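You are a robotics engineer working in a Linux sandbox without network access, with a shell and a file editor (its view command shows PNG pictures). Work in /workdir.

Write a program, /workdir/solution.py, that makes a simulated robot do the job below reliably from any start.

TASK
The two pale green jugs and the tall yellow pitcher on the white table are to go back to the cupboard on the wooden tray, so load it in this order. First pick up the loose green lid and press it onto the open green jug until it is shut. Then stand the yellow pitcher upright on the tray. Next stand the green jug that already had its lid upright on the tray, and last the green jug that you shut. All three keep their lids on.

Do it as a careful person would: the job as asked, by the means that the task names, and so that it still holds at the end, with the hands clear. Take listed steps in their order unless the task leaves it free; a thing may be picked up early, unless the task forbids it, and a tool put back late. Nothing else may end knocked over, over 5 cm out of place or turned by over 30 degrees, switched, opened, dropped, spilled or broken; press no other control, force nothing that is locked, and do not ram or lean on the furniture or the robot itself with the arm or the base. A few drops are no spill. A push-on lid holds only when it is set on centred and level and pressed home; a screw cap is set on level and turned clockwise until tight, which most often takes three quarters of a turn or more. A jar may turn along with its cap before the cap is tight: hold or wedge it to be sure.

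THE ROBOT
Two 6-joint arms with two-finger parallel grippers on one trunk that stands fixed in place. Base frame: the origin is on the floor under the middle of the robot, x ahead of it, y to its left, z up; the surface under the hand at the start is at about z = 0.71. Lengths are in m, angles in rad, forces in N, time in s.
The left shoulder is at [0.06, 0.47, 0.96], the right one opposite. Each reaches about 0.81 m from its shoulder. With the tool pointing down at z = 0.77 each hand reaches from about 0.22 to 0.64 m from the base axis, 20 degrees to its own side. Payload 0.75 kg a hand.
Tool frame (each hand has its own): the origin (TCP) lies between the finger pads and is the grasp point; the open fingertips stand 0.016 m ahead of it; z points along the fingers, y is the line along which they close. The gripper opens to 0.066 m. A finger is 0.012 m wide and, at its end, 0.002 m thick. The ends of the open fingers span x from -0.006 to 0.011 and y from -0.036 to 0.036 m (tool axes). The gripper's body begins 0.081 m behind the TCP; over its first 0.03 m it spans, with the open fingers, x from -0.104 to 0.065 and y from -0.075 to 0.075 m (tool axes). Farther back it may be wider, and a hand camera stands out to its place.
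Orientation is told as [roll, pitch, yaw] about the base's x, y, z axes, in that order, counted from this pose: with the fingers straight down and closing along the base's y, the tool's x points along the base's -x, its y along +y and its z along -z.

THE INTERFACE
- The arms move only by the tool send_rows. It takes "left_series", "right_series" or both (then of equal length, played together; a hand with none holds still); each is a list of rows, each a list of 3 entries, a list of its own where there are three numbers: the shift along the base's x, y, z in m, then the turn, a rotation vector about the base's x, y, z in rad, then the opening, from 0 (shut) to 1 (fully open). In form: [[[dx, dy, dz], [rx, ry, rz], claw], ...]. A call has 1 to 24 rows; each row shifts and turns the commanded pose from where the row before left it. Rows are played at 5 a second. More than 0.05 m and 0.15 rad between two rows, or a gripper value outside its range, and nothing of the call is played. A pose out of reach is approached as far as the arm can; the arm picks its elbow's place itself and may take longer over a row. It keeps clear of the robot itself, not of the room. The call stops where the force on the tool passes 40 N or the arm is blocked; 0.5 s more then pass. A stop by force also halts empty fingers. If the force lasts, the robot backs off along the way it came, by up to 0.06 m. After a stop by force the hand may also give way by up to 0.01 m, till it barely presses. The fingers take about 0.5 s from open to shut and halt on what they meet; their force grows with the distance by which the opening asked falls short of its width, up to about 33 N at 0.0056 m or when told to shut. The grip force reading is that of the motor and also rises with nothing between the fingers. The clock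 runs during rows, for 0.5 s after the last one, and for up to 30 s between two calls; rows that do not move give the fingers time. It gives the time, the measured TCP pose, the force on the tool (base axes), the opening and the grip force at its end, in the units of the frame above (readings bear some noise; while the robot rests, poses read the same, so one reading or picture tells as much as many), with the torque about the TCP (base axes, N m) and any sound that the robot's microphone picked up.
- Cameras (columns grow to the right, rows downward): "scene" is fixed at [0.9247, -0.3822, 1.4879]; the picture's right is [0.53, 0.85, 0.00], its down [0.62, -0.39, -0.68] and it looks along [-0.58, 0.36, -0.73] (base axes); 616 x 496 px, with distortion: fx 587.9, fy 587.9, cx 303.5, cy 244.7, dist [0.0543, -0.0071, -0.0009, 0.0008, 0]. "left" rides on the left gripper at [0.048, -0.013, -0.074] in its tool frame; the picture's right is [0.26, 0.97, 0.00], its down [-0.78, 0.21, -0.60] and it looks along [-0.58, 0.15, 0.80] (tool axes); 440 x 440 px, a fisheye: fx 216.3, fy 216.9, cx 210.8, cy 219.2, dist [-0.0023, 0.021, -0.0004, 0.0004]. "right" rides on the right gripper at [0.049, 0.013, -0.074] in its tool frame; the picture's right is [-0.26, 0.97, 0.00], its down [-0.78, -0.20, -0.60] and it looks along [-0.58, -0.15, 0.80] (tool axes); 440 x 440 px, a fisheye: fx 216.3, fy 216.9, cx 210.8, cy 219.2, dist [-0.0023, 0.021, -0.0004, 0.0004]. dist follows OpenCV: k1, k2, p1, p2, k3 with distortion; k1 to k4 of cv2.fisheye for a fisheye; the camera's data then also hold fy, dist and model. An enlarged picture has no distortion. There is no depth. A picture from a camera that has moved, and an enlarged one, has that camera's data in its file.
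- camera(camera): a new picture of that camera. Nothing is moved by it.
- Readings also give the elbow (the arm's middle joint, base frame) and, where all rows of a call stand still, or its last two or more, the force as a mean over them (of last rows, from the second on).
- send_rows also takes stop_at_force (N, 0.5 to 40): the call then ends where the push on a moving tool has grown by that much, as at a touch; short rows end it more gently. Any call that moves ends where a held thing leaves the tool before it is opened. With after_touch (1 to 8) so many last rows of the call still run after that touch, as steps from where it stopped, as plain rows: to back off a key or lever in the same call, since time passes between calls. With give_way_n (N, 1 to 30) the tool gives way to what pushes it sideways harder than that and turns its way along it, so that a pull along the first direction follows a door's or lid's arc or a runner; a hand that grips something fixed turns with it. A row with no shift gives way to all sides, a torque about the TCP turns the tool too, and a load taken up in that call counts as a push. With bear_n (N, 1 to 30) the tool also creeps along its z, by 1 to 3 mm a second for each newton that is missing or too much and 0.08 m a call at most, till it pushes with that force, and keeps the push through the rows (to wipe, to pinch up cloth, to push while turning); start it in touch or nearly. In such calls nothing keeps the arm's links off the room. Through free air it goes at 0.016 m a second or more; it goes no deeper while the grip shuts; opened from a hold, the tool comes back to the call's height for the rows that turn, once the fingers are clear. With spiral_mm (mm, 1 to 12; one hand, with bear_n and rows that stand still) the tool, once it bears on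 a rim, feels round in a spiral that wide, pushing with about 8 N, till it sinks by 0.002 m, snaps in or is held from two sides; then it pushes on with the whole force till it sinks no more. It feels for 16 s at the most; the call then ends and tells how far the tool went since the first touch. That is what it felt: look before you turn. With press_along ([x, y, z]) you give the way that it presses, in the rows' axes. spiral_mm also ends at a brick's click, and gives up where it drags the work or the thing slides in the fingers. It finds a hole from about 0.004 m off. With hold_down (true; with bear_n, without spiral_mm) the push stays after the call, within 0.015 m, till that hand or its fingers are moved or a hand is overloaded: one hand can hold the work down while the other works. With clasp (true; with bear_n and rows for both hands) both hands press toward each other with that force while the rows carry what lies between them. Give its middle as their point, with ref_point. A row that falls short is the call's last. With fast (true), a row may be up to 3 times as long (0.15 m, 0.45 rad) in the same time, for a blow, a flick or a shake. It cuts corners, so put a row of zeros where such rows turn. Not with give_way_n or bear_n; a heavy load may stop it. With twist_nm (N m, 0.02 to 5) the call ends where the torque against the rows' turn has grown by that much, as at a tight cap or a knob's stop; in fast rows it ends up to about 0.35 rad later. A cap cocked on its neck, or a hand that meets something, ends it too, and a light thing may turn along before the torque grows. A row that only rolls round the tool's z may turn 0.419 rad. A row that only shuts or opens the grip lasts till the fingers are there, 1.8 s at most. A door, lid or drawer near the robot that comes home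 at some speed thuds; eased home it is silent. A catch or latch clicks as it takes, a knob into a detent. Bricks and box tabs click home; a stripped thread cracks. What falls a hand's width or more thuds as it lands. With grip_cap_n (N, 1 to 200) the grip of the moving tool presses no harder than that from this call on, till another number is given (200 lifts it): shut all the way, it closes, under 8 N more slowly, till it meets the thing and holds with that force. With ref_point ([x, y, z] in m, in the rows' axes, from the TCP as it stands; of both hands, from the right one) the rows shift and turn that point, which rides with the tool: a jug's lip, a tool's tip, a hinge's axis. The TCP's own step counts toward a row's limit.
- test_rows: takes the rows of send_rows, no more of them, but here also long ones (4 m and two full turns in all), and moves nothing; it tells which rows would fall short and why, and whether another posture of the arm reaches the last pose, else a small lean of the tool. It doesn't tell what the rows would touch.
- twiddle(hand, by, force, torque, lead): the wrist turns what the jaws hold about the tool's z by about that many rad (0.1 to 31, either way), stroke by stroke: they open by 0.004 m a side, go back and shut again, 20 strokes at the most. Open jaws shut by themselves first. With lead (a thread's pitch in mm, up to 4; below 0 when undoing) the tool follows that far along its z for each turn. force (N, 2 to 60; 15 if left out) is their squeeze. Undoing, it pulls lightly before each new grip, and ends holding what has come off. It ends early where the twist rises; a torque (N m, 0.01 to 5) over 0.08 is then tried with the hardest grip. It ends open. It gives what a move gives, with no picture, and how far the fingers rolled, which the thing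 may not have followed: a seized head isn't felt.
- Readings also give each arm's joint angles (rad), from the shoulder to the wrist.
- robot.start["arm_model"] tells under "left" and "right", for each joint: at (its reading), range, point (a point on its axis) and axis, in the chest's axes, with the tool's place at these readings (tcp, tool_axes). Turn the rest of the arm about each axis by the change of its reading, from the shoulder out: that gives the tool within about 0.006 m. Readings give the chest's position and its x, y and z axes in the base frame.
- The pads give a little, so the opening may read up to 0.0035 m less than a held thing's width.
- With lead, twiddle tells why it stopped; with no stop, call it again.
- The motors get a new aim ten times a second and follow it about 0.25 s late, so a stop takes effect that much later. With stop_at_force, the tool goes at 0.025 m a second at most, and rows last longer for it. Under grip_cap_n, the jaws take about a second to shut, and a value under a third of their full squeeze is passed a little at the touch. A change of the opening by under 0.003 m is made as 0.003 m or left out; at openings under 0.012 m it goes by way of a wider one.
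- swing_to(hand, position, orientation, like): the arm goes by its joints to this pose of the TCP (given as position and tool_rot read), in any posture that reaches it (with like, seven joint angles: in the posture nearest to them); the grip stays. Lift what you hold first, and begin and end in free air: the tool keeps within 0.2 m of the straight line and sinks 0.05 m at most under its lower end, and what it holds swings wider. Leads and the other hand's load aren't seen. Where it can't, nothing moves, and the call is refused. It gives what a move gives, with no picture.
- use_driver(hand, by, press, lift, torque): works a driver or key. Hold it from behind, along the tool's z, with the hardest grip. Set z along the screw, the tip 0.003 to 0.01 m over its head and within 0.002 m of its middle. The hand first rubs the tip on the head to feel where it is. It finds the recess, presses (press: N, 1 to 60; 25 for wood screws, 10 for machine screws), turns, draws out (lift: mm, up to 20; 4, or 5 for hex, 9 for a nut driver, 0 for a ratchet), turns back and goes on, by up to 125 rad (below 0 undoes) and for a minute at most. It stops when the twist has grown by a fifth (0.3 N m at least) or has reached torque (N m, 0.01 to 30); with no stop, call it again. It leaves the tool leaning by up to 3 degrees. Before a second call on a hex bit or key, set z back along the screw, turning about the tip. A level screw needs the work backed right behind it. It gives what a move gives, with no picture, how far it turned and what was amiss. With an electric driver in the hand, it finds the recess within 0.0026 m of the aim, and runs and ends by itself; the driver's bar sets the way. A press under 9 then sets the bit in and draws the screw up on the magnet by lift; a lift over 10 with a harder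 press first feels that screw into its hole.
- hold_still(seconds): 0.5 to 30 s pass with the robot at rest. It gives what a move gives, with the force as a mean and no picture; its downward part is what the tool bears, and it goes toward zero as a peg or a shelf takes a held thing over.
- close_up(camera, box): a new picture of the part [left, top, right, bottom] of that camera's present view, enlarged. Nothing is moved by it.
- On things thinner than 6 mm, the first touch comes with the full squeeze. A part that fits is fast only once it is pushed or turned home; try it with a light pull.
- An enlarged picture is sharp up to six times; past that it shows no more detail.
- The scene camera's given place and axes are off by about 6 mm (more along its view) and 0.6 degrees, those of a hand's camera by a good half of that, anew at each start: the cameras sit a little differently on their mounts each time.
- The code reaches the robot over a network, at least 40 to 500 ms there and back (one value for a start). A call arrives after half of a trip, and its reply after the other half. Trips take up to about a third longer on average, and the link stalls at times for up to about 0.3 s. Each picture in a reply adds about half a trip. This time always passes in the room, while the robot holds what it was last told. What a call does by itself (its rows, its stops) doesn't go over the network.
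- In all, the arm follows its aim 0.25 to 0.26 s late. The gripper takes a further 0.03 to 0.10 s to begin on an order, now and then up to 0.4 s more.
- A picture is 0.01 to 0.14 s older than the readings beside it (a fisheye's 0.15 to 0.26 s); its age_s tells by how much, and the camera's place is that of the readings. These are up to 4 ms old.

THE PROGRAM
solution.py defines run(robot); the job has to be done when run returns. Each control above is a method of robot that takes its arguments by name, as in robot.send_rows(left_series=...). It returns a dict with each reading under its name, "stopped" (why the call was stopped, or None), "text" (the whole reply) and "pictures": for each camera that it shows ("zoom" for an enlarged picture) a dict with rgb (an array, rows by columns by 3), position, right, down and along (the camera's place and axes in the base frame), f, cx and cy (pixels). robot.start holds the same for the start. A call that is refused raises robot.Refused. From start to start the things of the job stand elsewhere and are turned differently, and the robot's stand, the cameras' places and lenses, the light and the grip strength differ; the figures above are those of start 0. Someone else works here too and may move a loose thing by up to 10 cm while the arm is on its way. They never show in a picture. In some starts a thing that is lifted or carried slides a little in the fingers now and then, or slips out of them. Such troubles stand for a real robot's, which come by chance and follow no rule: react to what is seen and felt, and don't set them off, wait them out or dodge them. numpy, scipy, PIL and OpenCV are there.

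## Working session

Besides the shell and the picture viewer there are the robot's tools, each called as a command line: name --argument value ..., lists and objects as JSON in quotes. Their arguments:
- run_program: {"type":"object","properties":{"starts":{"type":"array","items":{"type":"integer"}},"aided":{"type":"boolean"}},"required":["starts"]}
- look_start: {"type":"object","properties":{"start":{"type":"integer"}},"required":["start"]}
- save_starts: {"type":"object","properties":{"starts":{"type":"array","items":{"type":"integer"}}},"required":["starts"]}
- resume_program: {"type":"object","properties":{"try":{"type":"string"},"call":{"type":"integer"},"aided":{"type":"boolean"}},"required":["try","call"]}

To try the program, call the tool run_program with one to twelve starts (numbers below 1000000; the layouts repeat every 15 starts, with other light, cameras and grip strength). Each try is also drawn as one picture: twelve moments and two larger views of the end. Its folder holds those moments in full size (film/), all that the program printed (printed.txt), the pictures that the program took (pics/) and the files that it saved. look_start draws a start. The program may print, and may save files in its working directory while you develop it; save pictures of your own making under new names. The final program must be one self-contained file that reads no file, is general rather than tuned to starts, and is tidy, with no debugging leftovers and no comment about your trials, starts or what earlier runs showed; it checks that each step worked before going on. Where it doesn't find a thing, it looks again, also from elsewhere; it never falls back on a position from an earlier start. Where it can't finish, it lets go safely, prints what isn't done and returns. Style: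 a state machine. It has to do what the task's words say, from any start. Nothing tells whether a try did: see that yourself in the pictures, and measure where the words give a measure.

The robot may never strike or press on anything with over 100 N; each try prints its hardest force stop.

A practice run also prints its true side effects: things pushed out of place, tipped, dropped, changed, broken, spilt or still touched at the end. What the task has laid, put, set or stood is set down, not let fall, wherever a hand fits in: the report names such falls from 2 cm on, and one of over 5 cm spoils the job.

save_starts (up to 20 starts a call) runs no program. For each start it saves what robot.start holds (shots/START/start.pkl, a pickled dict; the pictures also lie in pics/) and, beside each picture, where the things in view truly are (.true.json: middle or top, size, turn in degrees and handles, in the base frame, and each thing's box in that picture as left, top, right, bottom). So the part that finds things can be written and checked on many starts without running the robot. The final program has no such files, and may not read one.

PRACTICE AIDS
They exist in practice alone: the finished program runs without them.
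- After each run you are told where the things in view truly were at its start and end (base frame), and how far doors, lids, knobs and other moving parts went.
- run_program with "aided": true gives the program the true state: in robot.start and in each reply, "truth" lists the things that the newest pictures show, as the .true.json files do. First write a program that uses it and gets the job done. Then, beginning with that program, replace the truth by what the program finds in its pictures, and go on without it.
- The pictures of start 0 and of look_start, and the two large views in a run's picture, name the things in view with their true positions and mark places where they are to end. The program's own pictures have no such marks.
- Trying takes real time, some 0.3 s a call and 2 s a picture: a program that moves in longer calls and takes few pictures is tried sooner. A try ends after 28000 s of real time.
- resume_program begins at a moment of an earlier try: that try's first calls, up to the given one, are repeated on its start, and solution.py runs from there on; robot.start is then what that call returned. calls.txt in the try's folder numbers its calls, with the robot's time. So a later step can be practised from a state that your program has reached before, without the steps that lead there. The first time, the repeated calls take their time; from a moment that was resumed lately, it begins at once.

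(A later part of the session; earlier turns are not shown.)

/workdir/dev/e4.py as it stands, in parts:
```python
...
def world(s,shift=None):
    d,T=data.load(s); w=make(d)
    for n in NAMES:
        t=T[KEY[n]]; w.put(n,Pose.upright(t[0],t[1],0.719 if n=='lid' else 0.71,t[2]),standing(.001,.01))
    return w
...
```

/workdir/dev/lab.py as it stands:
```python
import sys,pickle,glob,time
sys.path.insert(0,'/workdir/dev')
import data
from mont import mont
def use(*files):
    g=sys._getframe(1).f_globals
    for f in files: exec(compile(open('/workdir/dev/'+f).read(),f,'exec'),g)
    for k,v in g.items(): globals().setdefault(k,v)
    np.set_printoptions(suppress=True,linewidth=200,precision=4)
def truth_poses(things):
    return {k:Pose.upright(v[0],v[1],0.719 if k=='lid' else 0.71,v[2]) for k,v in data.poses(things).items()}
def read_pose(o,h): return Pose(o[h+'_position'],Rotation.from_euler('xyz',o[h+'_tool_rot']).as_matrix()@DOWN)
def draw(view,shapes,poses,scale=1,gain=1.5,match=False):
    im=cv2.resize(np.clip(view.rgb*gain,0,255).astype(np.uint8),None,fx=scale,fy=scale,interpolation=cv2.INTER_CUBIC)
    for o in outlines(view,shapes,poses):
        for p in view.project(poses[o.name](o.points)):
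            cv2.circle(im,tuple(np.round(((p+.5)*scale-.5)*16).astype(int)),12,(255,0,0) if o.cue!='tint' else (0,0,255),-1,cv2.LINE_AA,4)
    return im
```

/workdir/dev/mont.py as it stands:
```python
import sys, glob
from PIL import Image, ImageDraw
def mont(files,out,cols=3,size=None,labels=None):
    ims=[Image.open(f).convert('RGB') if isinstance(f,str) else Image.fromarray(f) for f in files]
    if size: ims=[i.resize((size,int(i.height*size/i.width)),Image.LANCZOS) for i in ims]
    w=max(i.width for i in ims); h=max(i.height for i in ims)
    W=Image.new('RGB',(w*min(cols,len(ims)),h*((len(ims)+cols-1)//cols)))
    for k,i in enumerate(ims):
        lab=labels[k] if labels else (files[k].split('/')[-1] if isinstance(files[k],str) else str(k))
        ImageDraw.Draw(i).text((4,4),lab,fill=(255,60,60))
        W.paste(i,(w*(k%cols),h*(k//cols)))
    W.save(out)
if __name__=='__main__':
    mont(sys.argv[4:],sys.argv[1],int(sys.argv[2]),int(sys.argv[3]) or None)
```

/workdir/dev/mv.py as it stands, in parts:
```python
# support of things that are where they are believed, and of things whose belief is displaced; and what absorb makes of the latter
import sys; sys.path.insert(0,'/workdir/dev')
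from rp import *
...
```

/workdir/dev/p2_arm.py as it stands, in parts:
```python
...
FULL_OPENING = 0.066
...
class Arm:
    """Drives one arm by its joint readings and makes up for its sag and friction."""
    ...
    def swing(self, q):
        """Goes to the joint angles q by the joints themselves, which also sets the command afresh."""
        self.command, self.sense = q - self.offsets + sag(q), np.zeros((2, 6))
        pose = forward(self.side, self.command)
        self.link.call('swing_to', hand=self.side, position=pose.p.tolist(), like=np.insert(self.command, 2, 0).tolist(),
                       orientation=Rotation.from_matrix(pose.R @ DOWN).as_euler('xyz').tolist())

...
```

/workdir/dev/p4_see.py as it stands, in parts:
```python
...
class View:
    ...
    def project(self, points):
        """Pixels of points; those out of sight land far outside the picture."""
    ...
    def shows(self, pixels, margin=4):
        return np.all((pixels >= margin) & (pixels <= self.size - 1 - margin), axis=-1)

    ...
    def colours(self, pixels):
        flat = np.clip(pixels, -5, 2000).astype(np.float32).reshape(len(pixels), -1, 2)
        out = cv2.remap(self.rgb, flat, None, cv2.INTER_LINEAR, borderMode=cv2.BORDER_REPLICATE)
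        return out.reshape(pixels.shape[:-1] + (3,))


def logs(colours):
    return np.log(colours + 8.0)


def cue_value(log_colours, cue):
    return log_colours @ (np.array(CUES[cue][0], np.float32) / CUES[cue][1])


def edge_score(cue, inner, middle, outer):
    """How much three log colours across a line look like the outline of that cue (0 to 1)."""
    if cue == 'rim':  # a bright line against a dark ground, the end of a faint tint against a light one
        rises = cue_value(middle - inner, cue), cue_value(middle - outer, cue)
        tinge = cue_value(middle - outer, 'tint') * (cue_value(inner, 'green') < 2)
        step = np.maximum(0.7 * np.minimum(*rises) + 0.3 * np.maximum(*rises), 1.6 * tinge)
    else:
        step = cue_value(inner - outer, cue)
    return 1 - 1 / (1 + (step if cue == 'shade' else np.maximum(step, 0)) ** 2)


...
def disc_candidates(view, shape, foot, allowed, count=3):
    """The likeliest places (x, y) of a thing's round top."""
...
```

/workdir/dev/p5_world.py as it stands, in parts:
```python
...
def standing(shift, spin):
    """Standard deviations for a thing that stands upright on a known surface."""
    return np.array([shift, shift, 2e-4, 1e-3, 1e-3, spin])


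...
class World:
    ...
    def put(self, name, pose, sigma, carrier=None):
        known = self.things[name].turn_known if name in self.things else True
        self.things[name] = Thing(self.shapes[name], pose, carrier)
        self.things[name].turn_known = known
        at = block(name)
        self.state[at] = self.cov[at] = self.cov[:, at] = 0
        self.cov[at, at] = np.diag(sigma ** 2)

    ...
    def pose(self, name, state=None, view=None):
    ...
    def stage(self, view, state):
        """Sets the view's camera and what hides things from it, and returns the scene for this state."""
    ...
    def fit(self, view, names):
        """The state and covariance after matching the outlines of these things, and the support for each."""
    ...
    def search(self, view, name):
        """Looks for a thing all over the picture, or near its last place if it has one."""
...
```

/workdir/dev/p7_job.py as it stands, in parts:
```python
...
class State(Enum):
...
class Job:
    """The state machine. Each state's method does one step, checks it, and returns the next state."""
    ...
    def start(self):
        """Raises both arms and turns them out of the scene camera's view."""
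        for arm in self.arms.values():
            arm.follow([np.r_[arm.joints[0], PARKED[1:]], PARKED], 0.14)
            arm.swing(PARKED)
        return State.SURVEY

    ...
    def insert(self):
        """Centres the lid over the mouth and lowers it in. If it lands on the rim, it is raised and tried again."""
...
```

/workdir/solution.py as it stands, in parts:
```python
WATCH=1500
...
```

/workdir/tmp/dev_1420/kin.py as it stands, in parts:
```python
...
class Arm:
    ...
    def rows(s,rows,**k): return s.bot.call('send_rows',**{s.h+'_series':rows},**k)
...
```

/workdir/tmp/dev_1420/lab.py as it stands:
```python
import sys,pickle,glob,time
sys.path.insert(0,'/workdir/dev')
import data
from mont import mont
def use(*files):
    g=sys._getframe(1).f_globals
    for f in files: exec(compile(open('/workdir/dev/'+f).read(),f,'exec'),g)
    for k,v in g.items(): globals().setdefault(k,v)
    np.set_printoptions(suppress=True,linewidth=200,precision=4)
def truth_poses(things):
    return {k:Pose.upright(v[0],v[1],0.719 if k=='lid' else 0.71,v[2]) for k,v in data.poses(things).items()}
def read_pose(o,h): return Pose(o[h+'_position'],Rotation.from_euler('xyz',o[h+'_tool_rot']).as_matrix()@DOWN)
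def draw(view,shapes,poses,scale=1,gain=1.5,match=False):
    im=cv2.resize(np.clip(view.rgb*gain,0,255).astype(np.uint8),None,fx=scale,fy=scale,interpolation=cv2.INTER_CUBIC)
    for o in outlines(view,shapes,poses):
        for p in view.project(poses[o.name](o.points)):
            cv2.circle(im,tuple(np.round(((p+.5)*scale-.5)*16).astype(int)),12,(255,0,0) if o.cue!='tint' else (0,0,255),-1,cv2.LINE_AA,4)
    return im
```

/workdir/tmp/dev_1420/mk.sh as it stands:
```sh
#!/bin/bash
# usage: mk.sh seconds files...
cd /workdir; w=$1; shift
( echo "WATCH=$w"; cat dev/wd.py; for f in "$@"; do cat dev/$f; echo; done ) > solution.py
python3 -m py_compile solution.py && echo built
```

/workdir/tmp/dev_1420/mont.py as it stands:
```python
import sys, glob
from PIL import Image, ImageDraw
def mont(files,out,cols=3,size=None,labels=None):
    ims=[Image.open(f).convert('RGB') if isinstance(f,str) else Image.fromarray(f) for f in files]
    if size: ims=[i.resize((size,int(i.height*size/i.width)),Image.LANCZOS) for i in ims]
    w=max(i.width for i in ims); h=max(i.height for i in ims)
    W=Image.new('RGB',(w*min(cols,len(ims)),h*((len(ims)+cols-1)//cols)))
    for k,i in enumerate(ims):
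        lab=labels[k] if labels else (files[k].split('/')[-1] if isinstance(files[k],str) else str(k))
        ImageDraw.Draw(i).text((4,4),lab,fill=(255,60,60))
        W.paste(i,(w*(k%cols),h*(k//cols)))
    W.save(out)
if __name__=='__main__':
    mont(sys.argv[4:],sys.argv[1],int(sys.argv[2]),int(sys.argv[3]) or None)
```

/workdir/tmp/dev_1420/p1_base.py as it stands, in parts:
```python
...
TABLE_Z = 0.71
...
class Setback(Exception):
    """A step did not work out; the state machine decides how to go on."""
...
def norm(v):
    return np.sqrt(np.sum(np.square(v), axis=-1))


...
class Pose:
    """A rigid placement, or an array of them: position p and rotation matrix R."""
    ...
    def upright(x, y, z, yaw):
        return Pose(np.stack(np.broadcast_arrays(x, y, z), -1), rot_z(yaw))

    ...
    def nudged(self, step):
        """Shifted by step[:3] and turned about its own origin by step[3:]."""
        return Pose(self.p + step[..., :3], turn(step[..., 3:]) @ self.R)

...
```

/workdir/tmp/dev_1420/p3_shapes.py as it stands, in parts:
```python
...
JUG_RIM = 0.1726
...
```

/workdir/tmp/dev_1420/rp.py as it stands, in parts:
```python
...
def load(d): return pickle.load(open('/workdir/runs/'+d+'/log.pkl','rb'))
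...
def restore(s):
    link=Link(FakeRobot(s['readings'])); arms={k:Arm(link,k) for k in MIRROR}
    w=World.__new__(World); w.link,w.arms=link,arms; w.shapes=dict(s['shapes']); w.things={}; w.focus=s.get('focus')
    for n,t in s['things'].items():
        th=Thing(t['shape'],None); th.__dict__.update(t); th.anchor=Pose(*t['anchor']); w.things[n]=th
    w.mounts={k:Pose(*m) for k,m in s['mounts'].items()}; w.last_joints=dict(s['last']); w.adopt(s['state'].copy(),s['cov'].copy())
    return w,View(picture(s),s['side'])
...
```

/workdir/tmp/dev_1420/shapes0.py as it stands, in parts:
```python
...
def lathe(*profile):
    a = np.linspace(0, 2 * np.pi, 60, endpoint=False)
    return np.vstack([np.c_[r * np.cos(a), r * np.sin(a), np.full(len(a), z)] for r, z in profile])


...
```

```bash
cd /workdir; cat > dev/t_inj.py <<'E'

# ---- practice-only fault injection
import re as _re
_m=_re.search(r'start(\d+)',os.getcwd()); FAULTS=[dict(f) for f in INJ.get(int(_m.group(1)),[])] if _m else []
BLIND=[0]
def _wrap2(name):
    f=getattr(Job,name)
    def g(self):
        CUR['sends']=0
        for x in FAULTS:
            if x['kind']=='move' and not x.get('done') and x['state']==name and x['step']==self.name:
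                x['done']=1; step=np.array([*x['by'][:2],0,0,0,x['by'][2]]); print('   INJECT',x)
                for n in x['things']: self.world.things[n].anchor=self.world.things[n].anchor.nudged(step)
                BLIND[0]=x.get('blind',0)
        return f(self)
    setattr(Job,name,g)
for _s in State:
    if _s is not State.DONE: _wrap2(_s.value)
_obs=Job.observe
def _obs2(self,*a):
    if BLIND[0]: BLIND[0]-=1; print('   blind'); return True
    return _obs(self,*a)
Job.observe=_obs2
_send=Arm.send
def _send2(self,rows):
    CUR['sends']=CUR.get('sends',0)+1; job=CUR.get('job')
    for x in FAULTS:
        if x['kind']=='slip' and not x.get('done') and x['state']==CUR['state'] and x['step']==job.name and (len(rows)>=x['rows'] if 'rows' in x else CUR['sends']==x['send']):
            x['done']=1; print('   INJECT',x,len(rows)); k=int(len(rows)*x.get('at',0.6)); z=[0,0,0]
            _send(self,rows[:k]+[[z,z,0]]+[[z,z,x['open']/FULL_OPENING]]*x.get('long',2)+[[z,z,0]]*3)
            print('   width after slip',self.opening)
            if self.opening<0.002:
                self.swing(self.joints); raise Setback('injected: the thing left the tool')
            return _send(self,rows[k:])
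    return _send(self,rows)
Arm.send=_send2
E
cat > dev/bi.sh <<'E'
#!/bin/bash
# practice build with faults from dev/t_faults.py
cd /workdir; dev/mk.sh ${1:-2400} p1_base.py p2_arm.py p3_shapes.py p4_see.py p5_world.py p6_plan.py p7_job.py t_dbg.py t_faults.py t_inj.py
E
chmod +x dev/bi.sh; cat > dev/t_faults.py <<'E'
def mv(state,step,things,by,blind=0): return dict(kind='move',state=state,step=step,things=things.split(','),by=by,blind=blind)
def sl(state,step,open_,**k): return dict(kind='slip',state=state,step=step,open=open_,**k)
INJ={
3000:[],
3001:[mv('reach','lid','lid',(0.06,0.03,0.4),1),mv('reach','pitcher','pitcher',(0.02,-0.07,0.3),1),mv('study','lidded jug','lidded jug',(0.07,0.05,-0.4))],
3002:[mv('bring','lid','open jug',(0.0,-0.06,0.3)),mv('carry','pitcher','tray',(0.05,0.05,0.0)),mv('reach','lidded jug','lidded jug',(0.03,0.03,0.2),2)],
3003:[sl('lift','lid',0.025,send=1),sl('lift','pitcher',0.025,send=1,at=1),sl('carry','lidded jug',0.025,rows=9,at=0.3)],
}
E
dev/bi.sh; export OMP_NUM_THREADS=1; python3 -c "
import re
s=open('/workdir/solution.py').read().replace('_sig.alarm(WATCH)','')
exec(s); print('ok',FAULTS)"; python3 -m pyflakes --version 2>/dev/null
```

```text
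built
ok []
```

run_program --starts '[3000,3001,3002,3003]' --aided true

```text
start 3000: the program ran to its end; ended at 325 s after 234 calls; force stops 0; side effects: none; picture: runs/020_start3000/film.png
truly, at the start (base frame, m): jug middle [0.38, -0.235, 0.797], turned -90.0 degrees; pitcher middle [0.589, -0.225, 0.826], turned -90.0 degrees; tray top [0.49, -0.005, 0.719], turned 0.0 degrees; jug middle [0.35, 0.243, 0.797], turned 164.0 degrees; jug lid middle [0.344, 0.224, 0.882], turned 164.0 degrees; pitcher lid middle [0.61, -0.225, 0.938], turned -90.0 degrees; jug lid middle [0.43, -0.005, 0.745], turned -90.0 degrees; wooden tray middle [0.49, -0.005, 0.741], turned 0.0 degrees
truly, at the end (base frame, m): jug middle [0.35, -0.068, 0.806], turned -76.0 degrees; pitcher middle [0.569, -0.054, 0.835], turned -64.0 degrees; tray top [0.49, -0.005, 0.719], turned 0.0 degrees; jug middle [0.453, 0.067, 0.806], turned -141.0 degrees

start 3001: the program ran to its end; ended at 420 s after 274 calls; force stops 0; side effects: none; picture: runs/020_start3001/film.png
truly, at the start (base frame, m): jug middle [0.431, -0.374, 0.797], turned -90.0 degrees; pitcher middle [0.639, -0.364, 0.826], turned -90.0 degrees; tray top [0.54, -0.144, 0.719], turned 0.0 degrees; jug middle [0.402, 0.113, 0.797], turned 146.0 degrees; jug lid middle [0.391, 0.097, 0.882], turned 146.0 degrees; jug lid middle [0.48, -0.144, 0.745], turned -90.0 degrees; pitcher lid middle [0.66, -0.364, 0.938], turned -90.0 degrees; wooden tray middle [0.54, -0.144, 0.741], turned 0.0 degrees
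truly, at the end (base frame, m): jug middle [0.407, -0.208, 0.806], turned -76.0 degrees; pitcher middle [0.623, -0.197, 0.835], turned -47.0 degrees; tray top [0.54, -0.144, 0.719], turned 0.0 degrees; jug middle [0.52, -0.069, 0.806], turned 158.0 degrees; jug lid middle [0.426, -0.203, 0.891], turned -59.0 degrees

start 3002: the program ran to its end; ended at 2632 s after 1063 calls; force stops 0; side effects: none; picture: runs/020_start3002/film.png
truly, at the start (base frame, m): jug middle [0.338, -0.14, 0.797], turned -135.0 degrees; pitcher middle [0.493, -0.281, 0.826], turned -135.0 degrees; tray top [0.578, -0.055, 0.719], turned -45.0 degrees; jug middle [0.661, 0.242, 0.797], turned -34.0 degrees; pitcher lid middle [0.508, -0.295, 0.938], turned -135.0 degrees; jug lid middle [0.536, -0.013, 0.745], turned -135.0 degrees
truly, at the end (base frame, m): jug middle [0.338, -0.14, 0.797], turned -135.0 degrees; pitcher middle [0.493, -0.281, 0.826], turned -135.0 degrees; tray top [0.578, -0.055, 0.719], turned -45.0 degrees; jug middle [0.661, 0.242, 0.797], turned -34.0 degrees; pitcher lid middle [0.508, -0.295, 0.938], turned -135.0 degrees
survey: could not make out the open jug
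survey: could not make out the open jug
survey: could not make out the open jug
survey: could not make out the open jug
Not done: press the loose lid onto the open jug
Not done: stand the pitcher on the tray
Not done: stand the jug that had its lid on the tray
Not done: stand the jug that was open on the tray

start 3003: the program ran to its end; ended at 463 s after 282 calls; force stops 0; side effects: none; picture: runs/020_start3003/film.png
truly, at the start (base frame, m): jug middle [0.43, -0.272, 0.797], turned -90.0 degrees; pitcher middle [0.639, -0.262, 0.826], turned -90.0 degrees; tray top [0.54, -0.042, 0.719], turned 0.0 degrees; jug middle [0.391, 0.214, 0.797], turned -105.0 degrees; jug lid middle [0.41, 0.209, 0.882], turned -105.0 degrees; pitcher lid middle [0.66, -0.262, 0.938], turned -90.0 degrees; jug lid middle [0.48, -0.042, 0.745], turned -90.0 degrees; wooden tray middle [0.54, -0.042, 0.741], turned 0.0 degrees
truly, at the end (base frame, m): jug middle [0.406, -0.105, 0.806], turned -75.0 degrees; pitcher middle [0.623, -0.083, 0.835], turned -75.0 degrees; tray top [0.54, -0.042, 0.719], turned 0.0 degrees; jug middle [0.505, 0.025, 0.806], turned -104.0 degrees
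lift: injected: the thing left the tool
```

```bash
cd /workdir; grep -n "INJECT" runs/020_start300[123]/log.txt | cut -c1-200; awk '/INJECT/{f=1} f' runs/020_start3002/log.txt | head -48 | cut -c1-150
```

```text
runs/020_start3001/log.txt:16:   INJECT {'kind': 'move', 'state': 'reach', 'step': 'lid', 'things': ['lid'], 'by': (0.06, 0.03, 0.4), 'blind': 1, 'done': 1}
runs/020_start3001/log.txt:58:   INJECT {'kind': 'move', 'state': 'reach', 'step': 'pitcher', 'things': ['pitcher'], 'by': (0.02, -0.07, 0.3), 'blind': 1, 'done': 1}
runs/020_start3001/log.txt:95:   INJECT {'kind': 'move', 'state': 'study', 'step': 'lidded jug', 'things': ['lidded jug'], 'by': (0.07, 0.05, -0.4), 'blind': 0, 'done': 1}
runs/020_start3003/log.txt:27:   INJECT {'kind': 'slip', 'state': 'lift', 'step': 'lid', 'open': 0.025, 'send': 1, 'done': 1} 7
runs/020_start3003/log.txt:94:   INJECT {'kind': 'slip', 'state': 'lift', 'step': 'pitcher', 'open': 0.025, 'send': 1, 'at': 1, 'done': 1} 6
runs/020_start3003/log.txt:133:   INJECT {'kind': 'slip', 'state': 'carry', 'step': 'lidded jug', 'open': 0.025, 'rows': 9, 'at': 0.3, 'done': 1} 14
```

```bash
cd /workdir; head -44 runs/020_start3002/log.txt | cut -c1-150; python3 dev/mont.py tmp/m.png 4 480 runs/020_start3002/o00{0,1,2,3,4,5,6,7}.jpg runs/020_start3002/o0{08,09,10,11}.jpg
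```

```text
START None call 0 t 0 
SURVEY None call 6 t 18 
  o000 scene 3.0s +P(-2.9 11.7 -0) +T +L? +J?(-2.5 10.1 124) +O?
  o001 scene 0.7s +P(-3.5 10.4 0) -T -L? -J? -O?
  o002 scene 1.4s +P(-3.1 11.5 0) +T +L? +J?(-2.1 10.7 124) -O?
  o003 scene 0.8s -P +T +L? +J?(-1.9 11.2 124) -O?
  o004 scene 0.7s -P +T +L? +J?(-1.9 11.2 124) -O?
  o005 scene 1.2s +P(-3.3 10.8 0) -T -L? -J? +O?
  o006 scene 1.4s -P +T +L +J?(-2.3 10.3 123) +O?
  o007 scene 0.6s -P +T +L +J?(-2.3 10.3 123) -O?
  o008 left 1.1s -P +T -L +J(2.9 8.3 1) -O?
  o009 scene 0.9s +P(0.7 9.4 -0) +T +L(1.7 9.5 -5) -J +O?
  o010 right 0.8s +P(2.2 8.8 -0) +T(0.8 8.3 0) +L(1.9 8.2 -5) -J -O?
  o011 scene 0.8s +P(2.0 8.7 -0) +T(0.7 8.2 0) +L(2.0 8.2 -6) -J +O?
  o012 left 0.9s +P(4.3 5.1 0) +T(2.0 5.1 0) +L(3.1 4.5 -5) -J -O?
  o013 scene 0.8s +P(4.3 5.0 0) +T(2.0 4.9 0) +L(3.2 4.6 -5) -J -O?
  o014 right 0.9s +P(4.6 5.4 0) +T(2.3 4.8 0) +L(3.1 4.5 -5) -J -O?
  o015 scene 0.8s +P(4.6 5.4 0) +T(2.2 4.7 0) +L(3.3 4.6 -6) -J -O?
  o016 left 1.0s +P(5.6 4.2 0) +T(3.5 4.0 0) +L(4.4 3.2 -6) -J -O?
  o017 scene 0.8s +P(5.7 4.1 0) +T(3.5 3.8 0) +L(4.5 3.3 -6) -J -O?
  o018 right 1.0s -P +T(3.0 3.0 0) +L(3.8 2.9 -6) -J -O?
  o019 scene 0.9s +P(4.7 4.0 0) +T(2.8 3.2 0) +L(3.7 3.3 -6) +J(3.3 3.2 1) +O?
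  o020 left 0.3s -P +T(3.1 3.3 -0) +L(3.9 3.2 -6) +J(3.5 3.2 1) -O?
  o021 scene 0.9s +P(5.0 3.9 0) +T(3.1 3.3 0) +L(4.0 3.2 -6) -J +O?
  o022 right 1.0s -P +T(3.5 3.4 0) +L(4.3 3.5 -6) +J(3.8 3.5 1) -O?
  o023 scene 0.9s +P(5.5 4.2 0) +T(3.4 3.4 0) +L(4.5 3.4 -6) -J +O?
  o024 left 1.0s +P(5.8 3.8 0) +T(3.8 3.3 0) +L(4.8 2.7 -6) -J -O?
  o025 scene 1.0s +P(5.9 3.7 0) +T(3.8 3.2 0) +L(4.9 2.8 -6) -J +O?
  o026 right 1.0s -P +T(3.3 2.3 0) +L(4.2 2.3 -6) -J -O?
  o027 scene 1.0s +P(4.9 3.1 0) +T(3.2 2.3 0) +L(4.2 2.4 -6) -J +O?
  o028 left 1.0s +P(5.2 2.9 0) +T(3.6 2.4 0) +L(4.4 2.0 -6) -J -O?
  o029 scene 0.8s +P(5.2 2.9 0) +T(3.5 2.4 0) +L(4.5 2.0 -7) -J -O?
  o030 right 1.0s -P +T(3.4 2.2 0) +L(4.1 2.0 -7) +J(3.5 2.4 2) -O?
  o031 scene 0.9s +P(4.4 2.7 0) +T(3.2 2.1 0) +L(4.0 2.2 -7) -J +O?
  o032 left 1.0s +P(4.5 2.5 0) +T(3.6 2.1 0) +L(4.2 1.7 -7) -J -O?
survey: could not make out the open jug
RECOVER None call 81 t 202 w 0.0659
SURVEY None call 81 t 202 w 0.0659
  o033 scene 1.6s +P(4.7 2.4 0) +T +L +J(3.8 1.8 2) +O?
  o034 scene 1.0s +P(4.6 2.2 0) -T -L -J +O?
  o035 scene 1.0s +P(4.7 2.4 0) +T +L +J(3.7 1.8 2) -O?
  o036 scene 0.5s -P +T +L +J(3.8 2.0 2) -O?
  o037 scene 0.3s -P +T +L +J(3.8 1.9 2) -O?
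  o038 scene 1.6s +P(4.7 2.4 0) -T -L -J +O?
```

View /workdir/tmp/m.png

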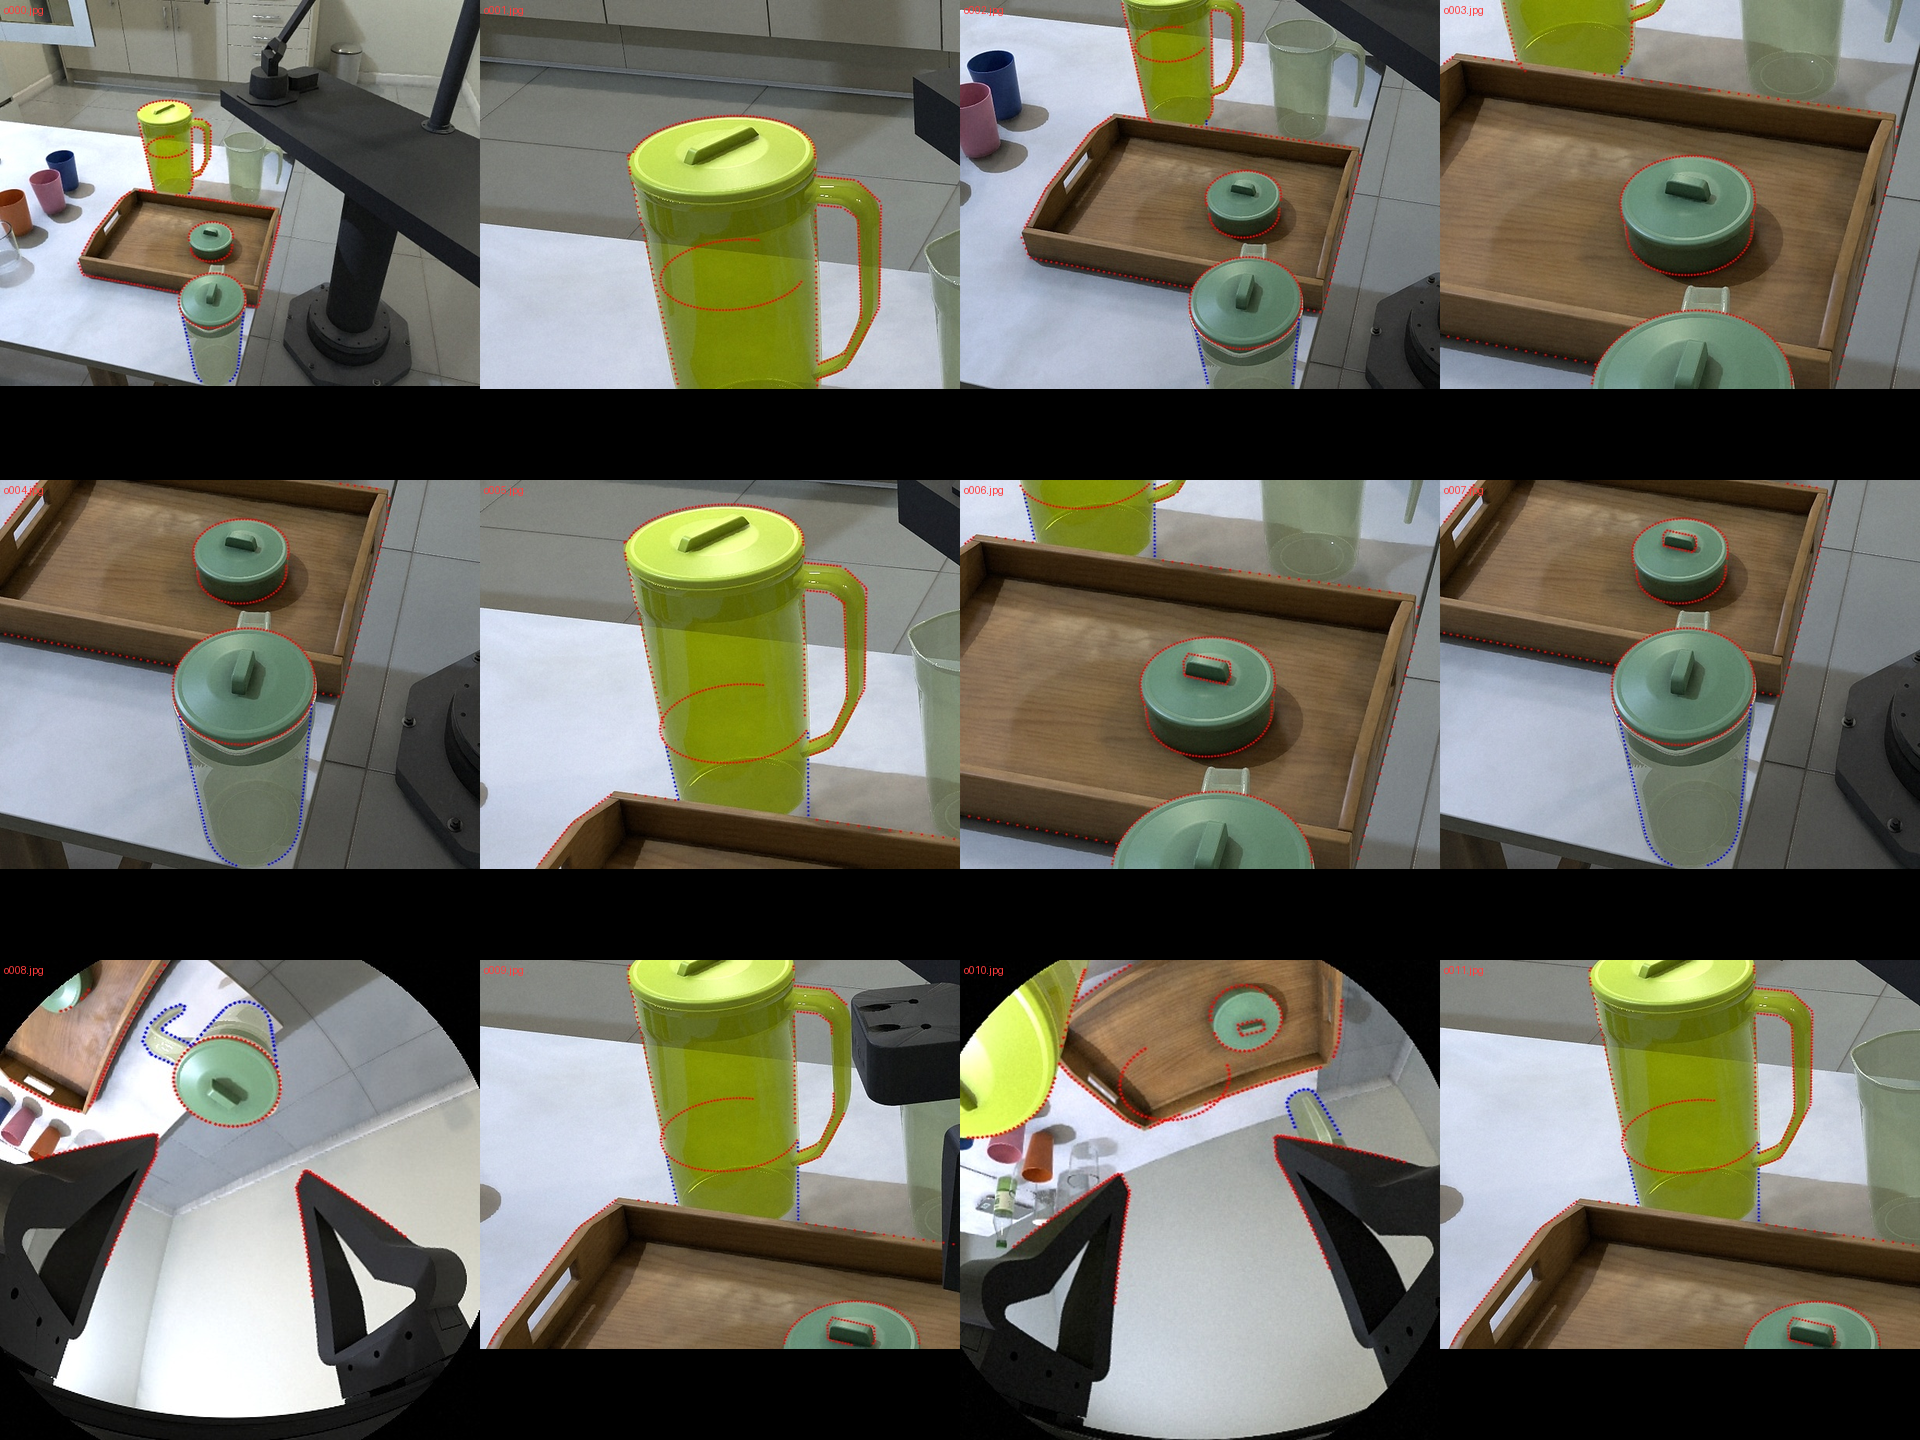

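```bash
cd /workdir; export OMP_NUM_THREADS=1; cat > tmp/a.py <<'E'
import sys; sys.path.insert(0,'/workdir/dev')
from rp import *
import rp
S,T=load('020_start3002'); G=rp.__dict__; es=G['edge_score']
def only(which):
    def f(cue,inner,middle,outer):
        if cue!='rim': return es(cue,inner,middle,outer)
        rises = cue_value(middle - inner, cue), cue_value(middle - outer, cue)
        a=0.7 * np.minimum(*rises) + 0.3 * np.maximum(*rises); b=1.6*cue_value(middle - outer, 'tint') * (cue_value(inner, 'green') < 2)
        st={'ridge':a,'tinge':b,'both':np.maximum(a,b)}[which]; return 1-1/(1+np.maximum(st,0)**2)
    return f
for k in (0,2,9):
  for which in('ridge','tinge','both'):
    G['edge_score']=only(which); w,_=restore(S[k+1]); _,v=restore(S[k]); w.link.readings.update(S[k]['readings']); w.things.pop('open jug'); w.stage(v,w.state); o=[]
    others=[w.pose(n).p for n in w.things if n!='tray']
    for xy in disc_candidates(v,'open jug',TABLE_Z+.004,lambda g:np.all([norm((g-p)[...,:2])>.085 for p in others],0),5):
        w.put('open jug',Pose.upright(*xy,TABLE_Z,0),standing(.012,.06)); w.things['open jug'].turn_known=False; o.append((xy.round(2).tolist(),np.round(w.fit(v,['open jug'])[2].get('open jug'),2).tolist()))
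    print(k,which,o)
E
python3 tmp/a.py
```

```text
0 ridge [([0.76, -0.3], [0.21, 1.0]), ([0.35, -0.14], [0.62, 0.99]), ([0.8, -0.23], [0.21, 1.0]), ([0.4, 0.31], [0.19, 1.0]), ([0.76, 0.05], [0.21, 0.89])]
0 tinge [([0.56, -0.13], [0.54, 0.71]), ([0.54, -0.19], [0.52, 0.68]), ([0.55, -0.16], [0.48, 0.68]), ([0.57, -0.09], [0.51, 0.7]), ([0.57, -0.11], [0.54, 0.72])]
0 both [([0.56, -0.13], [0.54, 0.71]), ([0.54, -0.19], [0.52, 0.68]), ([0.55, -0.16], [0.48, 0.68]), ([0.57, -0.09], [0.51, 0.7]), ([0.57, -0.11], [0.54, 0.71])]
2 ridge [([0.35, -0.14], [0.79, 0.98]), ([0.76, 0.05], [0.24, 0.88]), ([0.61, 0.17], [0.26, 0.72]), ([0.79, -0.3], [0.12, 0.47]), ([0.76, -0.29], [0.17, 1.0])]
2 tinge [([0.56, -0.13], [0.51, 0.71]), ([0.54, -0.19], [0.59, 0.68]), ([0.56, -0.15], [0.54, 0.72]), ([0.55, -0.17], [0.58, 0.68]), ([0.57, -0.1], [0.44, 0.71])]
2 both [([0.56, -0.13], [0.51, 0.72]), ([0.54, -0.19], [0.59, 0.68]), ([0.56, -0.15], [0.54, 0.72]), ([0.55, -0.17], [0.58, 0.68]), ([0.57, -0.1], [0.44, 0.71])]
9 ridge [([0.41, -0.14], [0.47, 0.14]), ([0.35, -0.24], [0.23, 0.17]), ([0.68, -0.04], [0.25, 0.74]), ([0.39, -0.18], [0.41, 0.16]), ([0.4, -0.16], [0.42, 0.19])]
9 tinge [([0.54, -0.2], [0.47, 0.7]), ([0.57, -0.13], [0.51, 0.76]), ([0.56, -0.17], [0.57, 0.76]), ([0.57, -0.1], [0.49, 0.77]), ([0.58, -0.08], [0.54, 0.75])]
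9 both [([0.54, -0.2], [0.47, 0.7]), ([0.57, -0.13], [0.48, 0.76]), ([0.56, -0.17], [0.54, 0.76]), ([0.57, -0.1], [0.5, 0.77]), ([0.58, -0.09], [0.58, 0.75])]
```

```bash
cd /workdir; export OMP_NUM_THREADS=1; cat > tmp/a.py <<'E'
import sys; sys.path.insert(0,'/workdir/dev')
from rp import *
R={}
for d in sorted(glob.glob('/workdir/runs/01[5689]_start*')):
    S,T=load(d.split('/')[-1])
    for k,s in enumerate(S[:-1]):
        if s['step'] not in('survey','study') or 'lid' not in s['shapes'] or k<3 or (not s['side'] and k%3): continue
        w,_=restore(S[k+1]); _,v=restore(s); w.link.readings.update(s['readings']); w.stage(v,w.state)
        for n,r,z in(('open jug',.051,JUG_RIM),('lidded jug',.045,.183),('pitcher',.06,.24)):
            if n in s['seen'] or n=='open jug' and n in w.things:
                px=v.project(w.pose(n)(lathe((r,z)))); ok=v.shows(px)
                if ok.sum()>40: R.setdefault((n,bool(s['side'])),[]).append(np.median(cue_value(logs(v.colours(px[ok][:,None])),'tint')))
for k in sorted(R): print(k,len(R[k]),np.percentile(R[k],[0,5,50,95,100]).round(1))
E
python3 tmp/a.py
```

```text
('lidded jug', False) 16 [5.5 5.5 6.1 6.6 6.6]
('lidded jug', True) 39 [3.5 3.6 5.7 6.6 6.7]
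('open jug', False) 35 [0.9 1.  1.8 2.4 2.4]
('open jug', True) 129 [-0.6  0.4  1.1  1.8  2.3]
('pitcher', False) 17 [13.5 13.6 14.  14.7 14.8]
('pitcher', True) 134 [-0.   4.  10.5 11.8 13.7]
```

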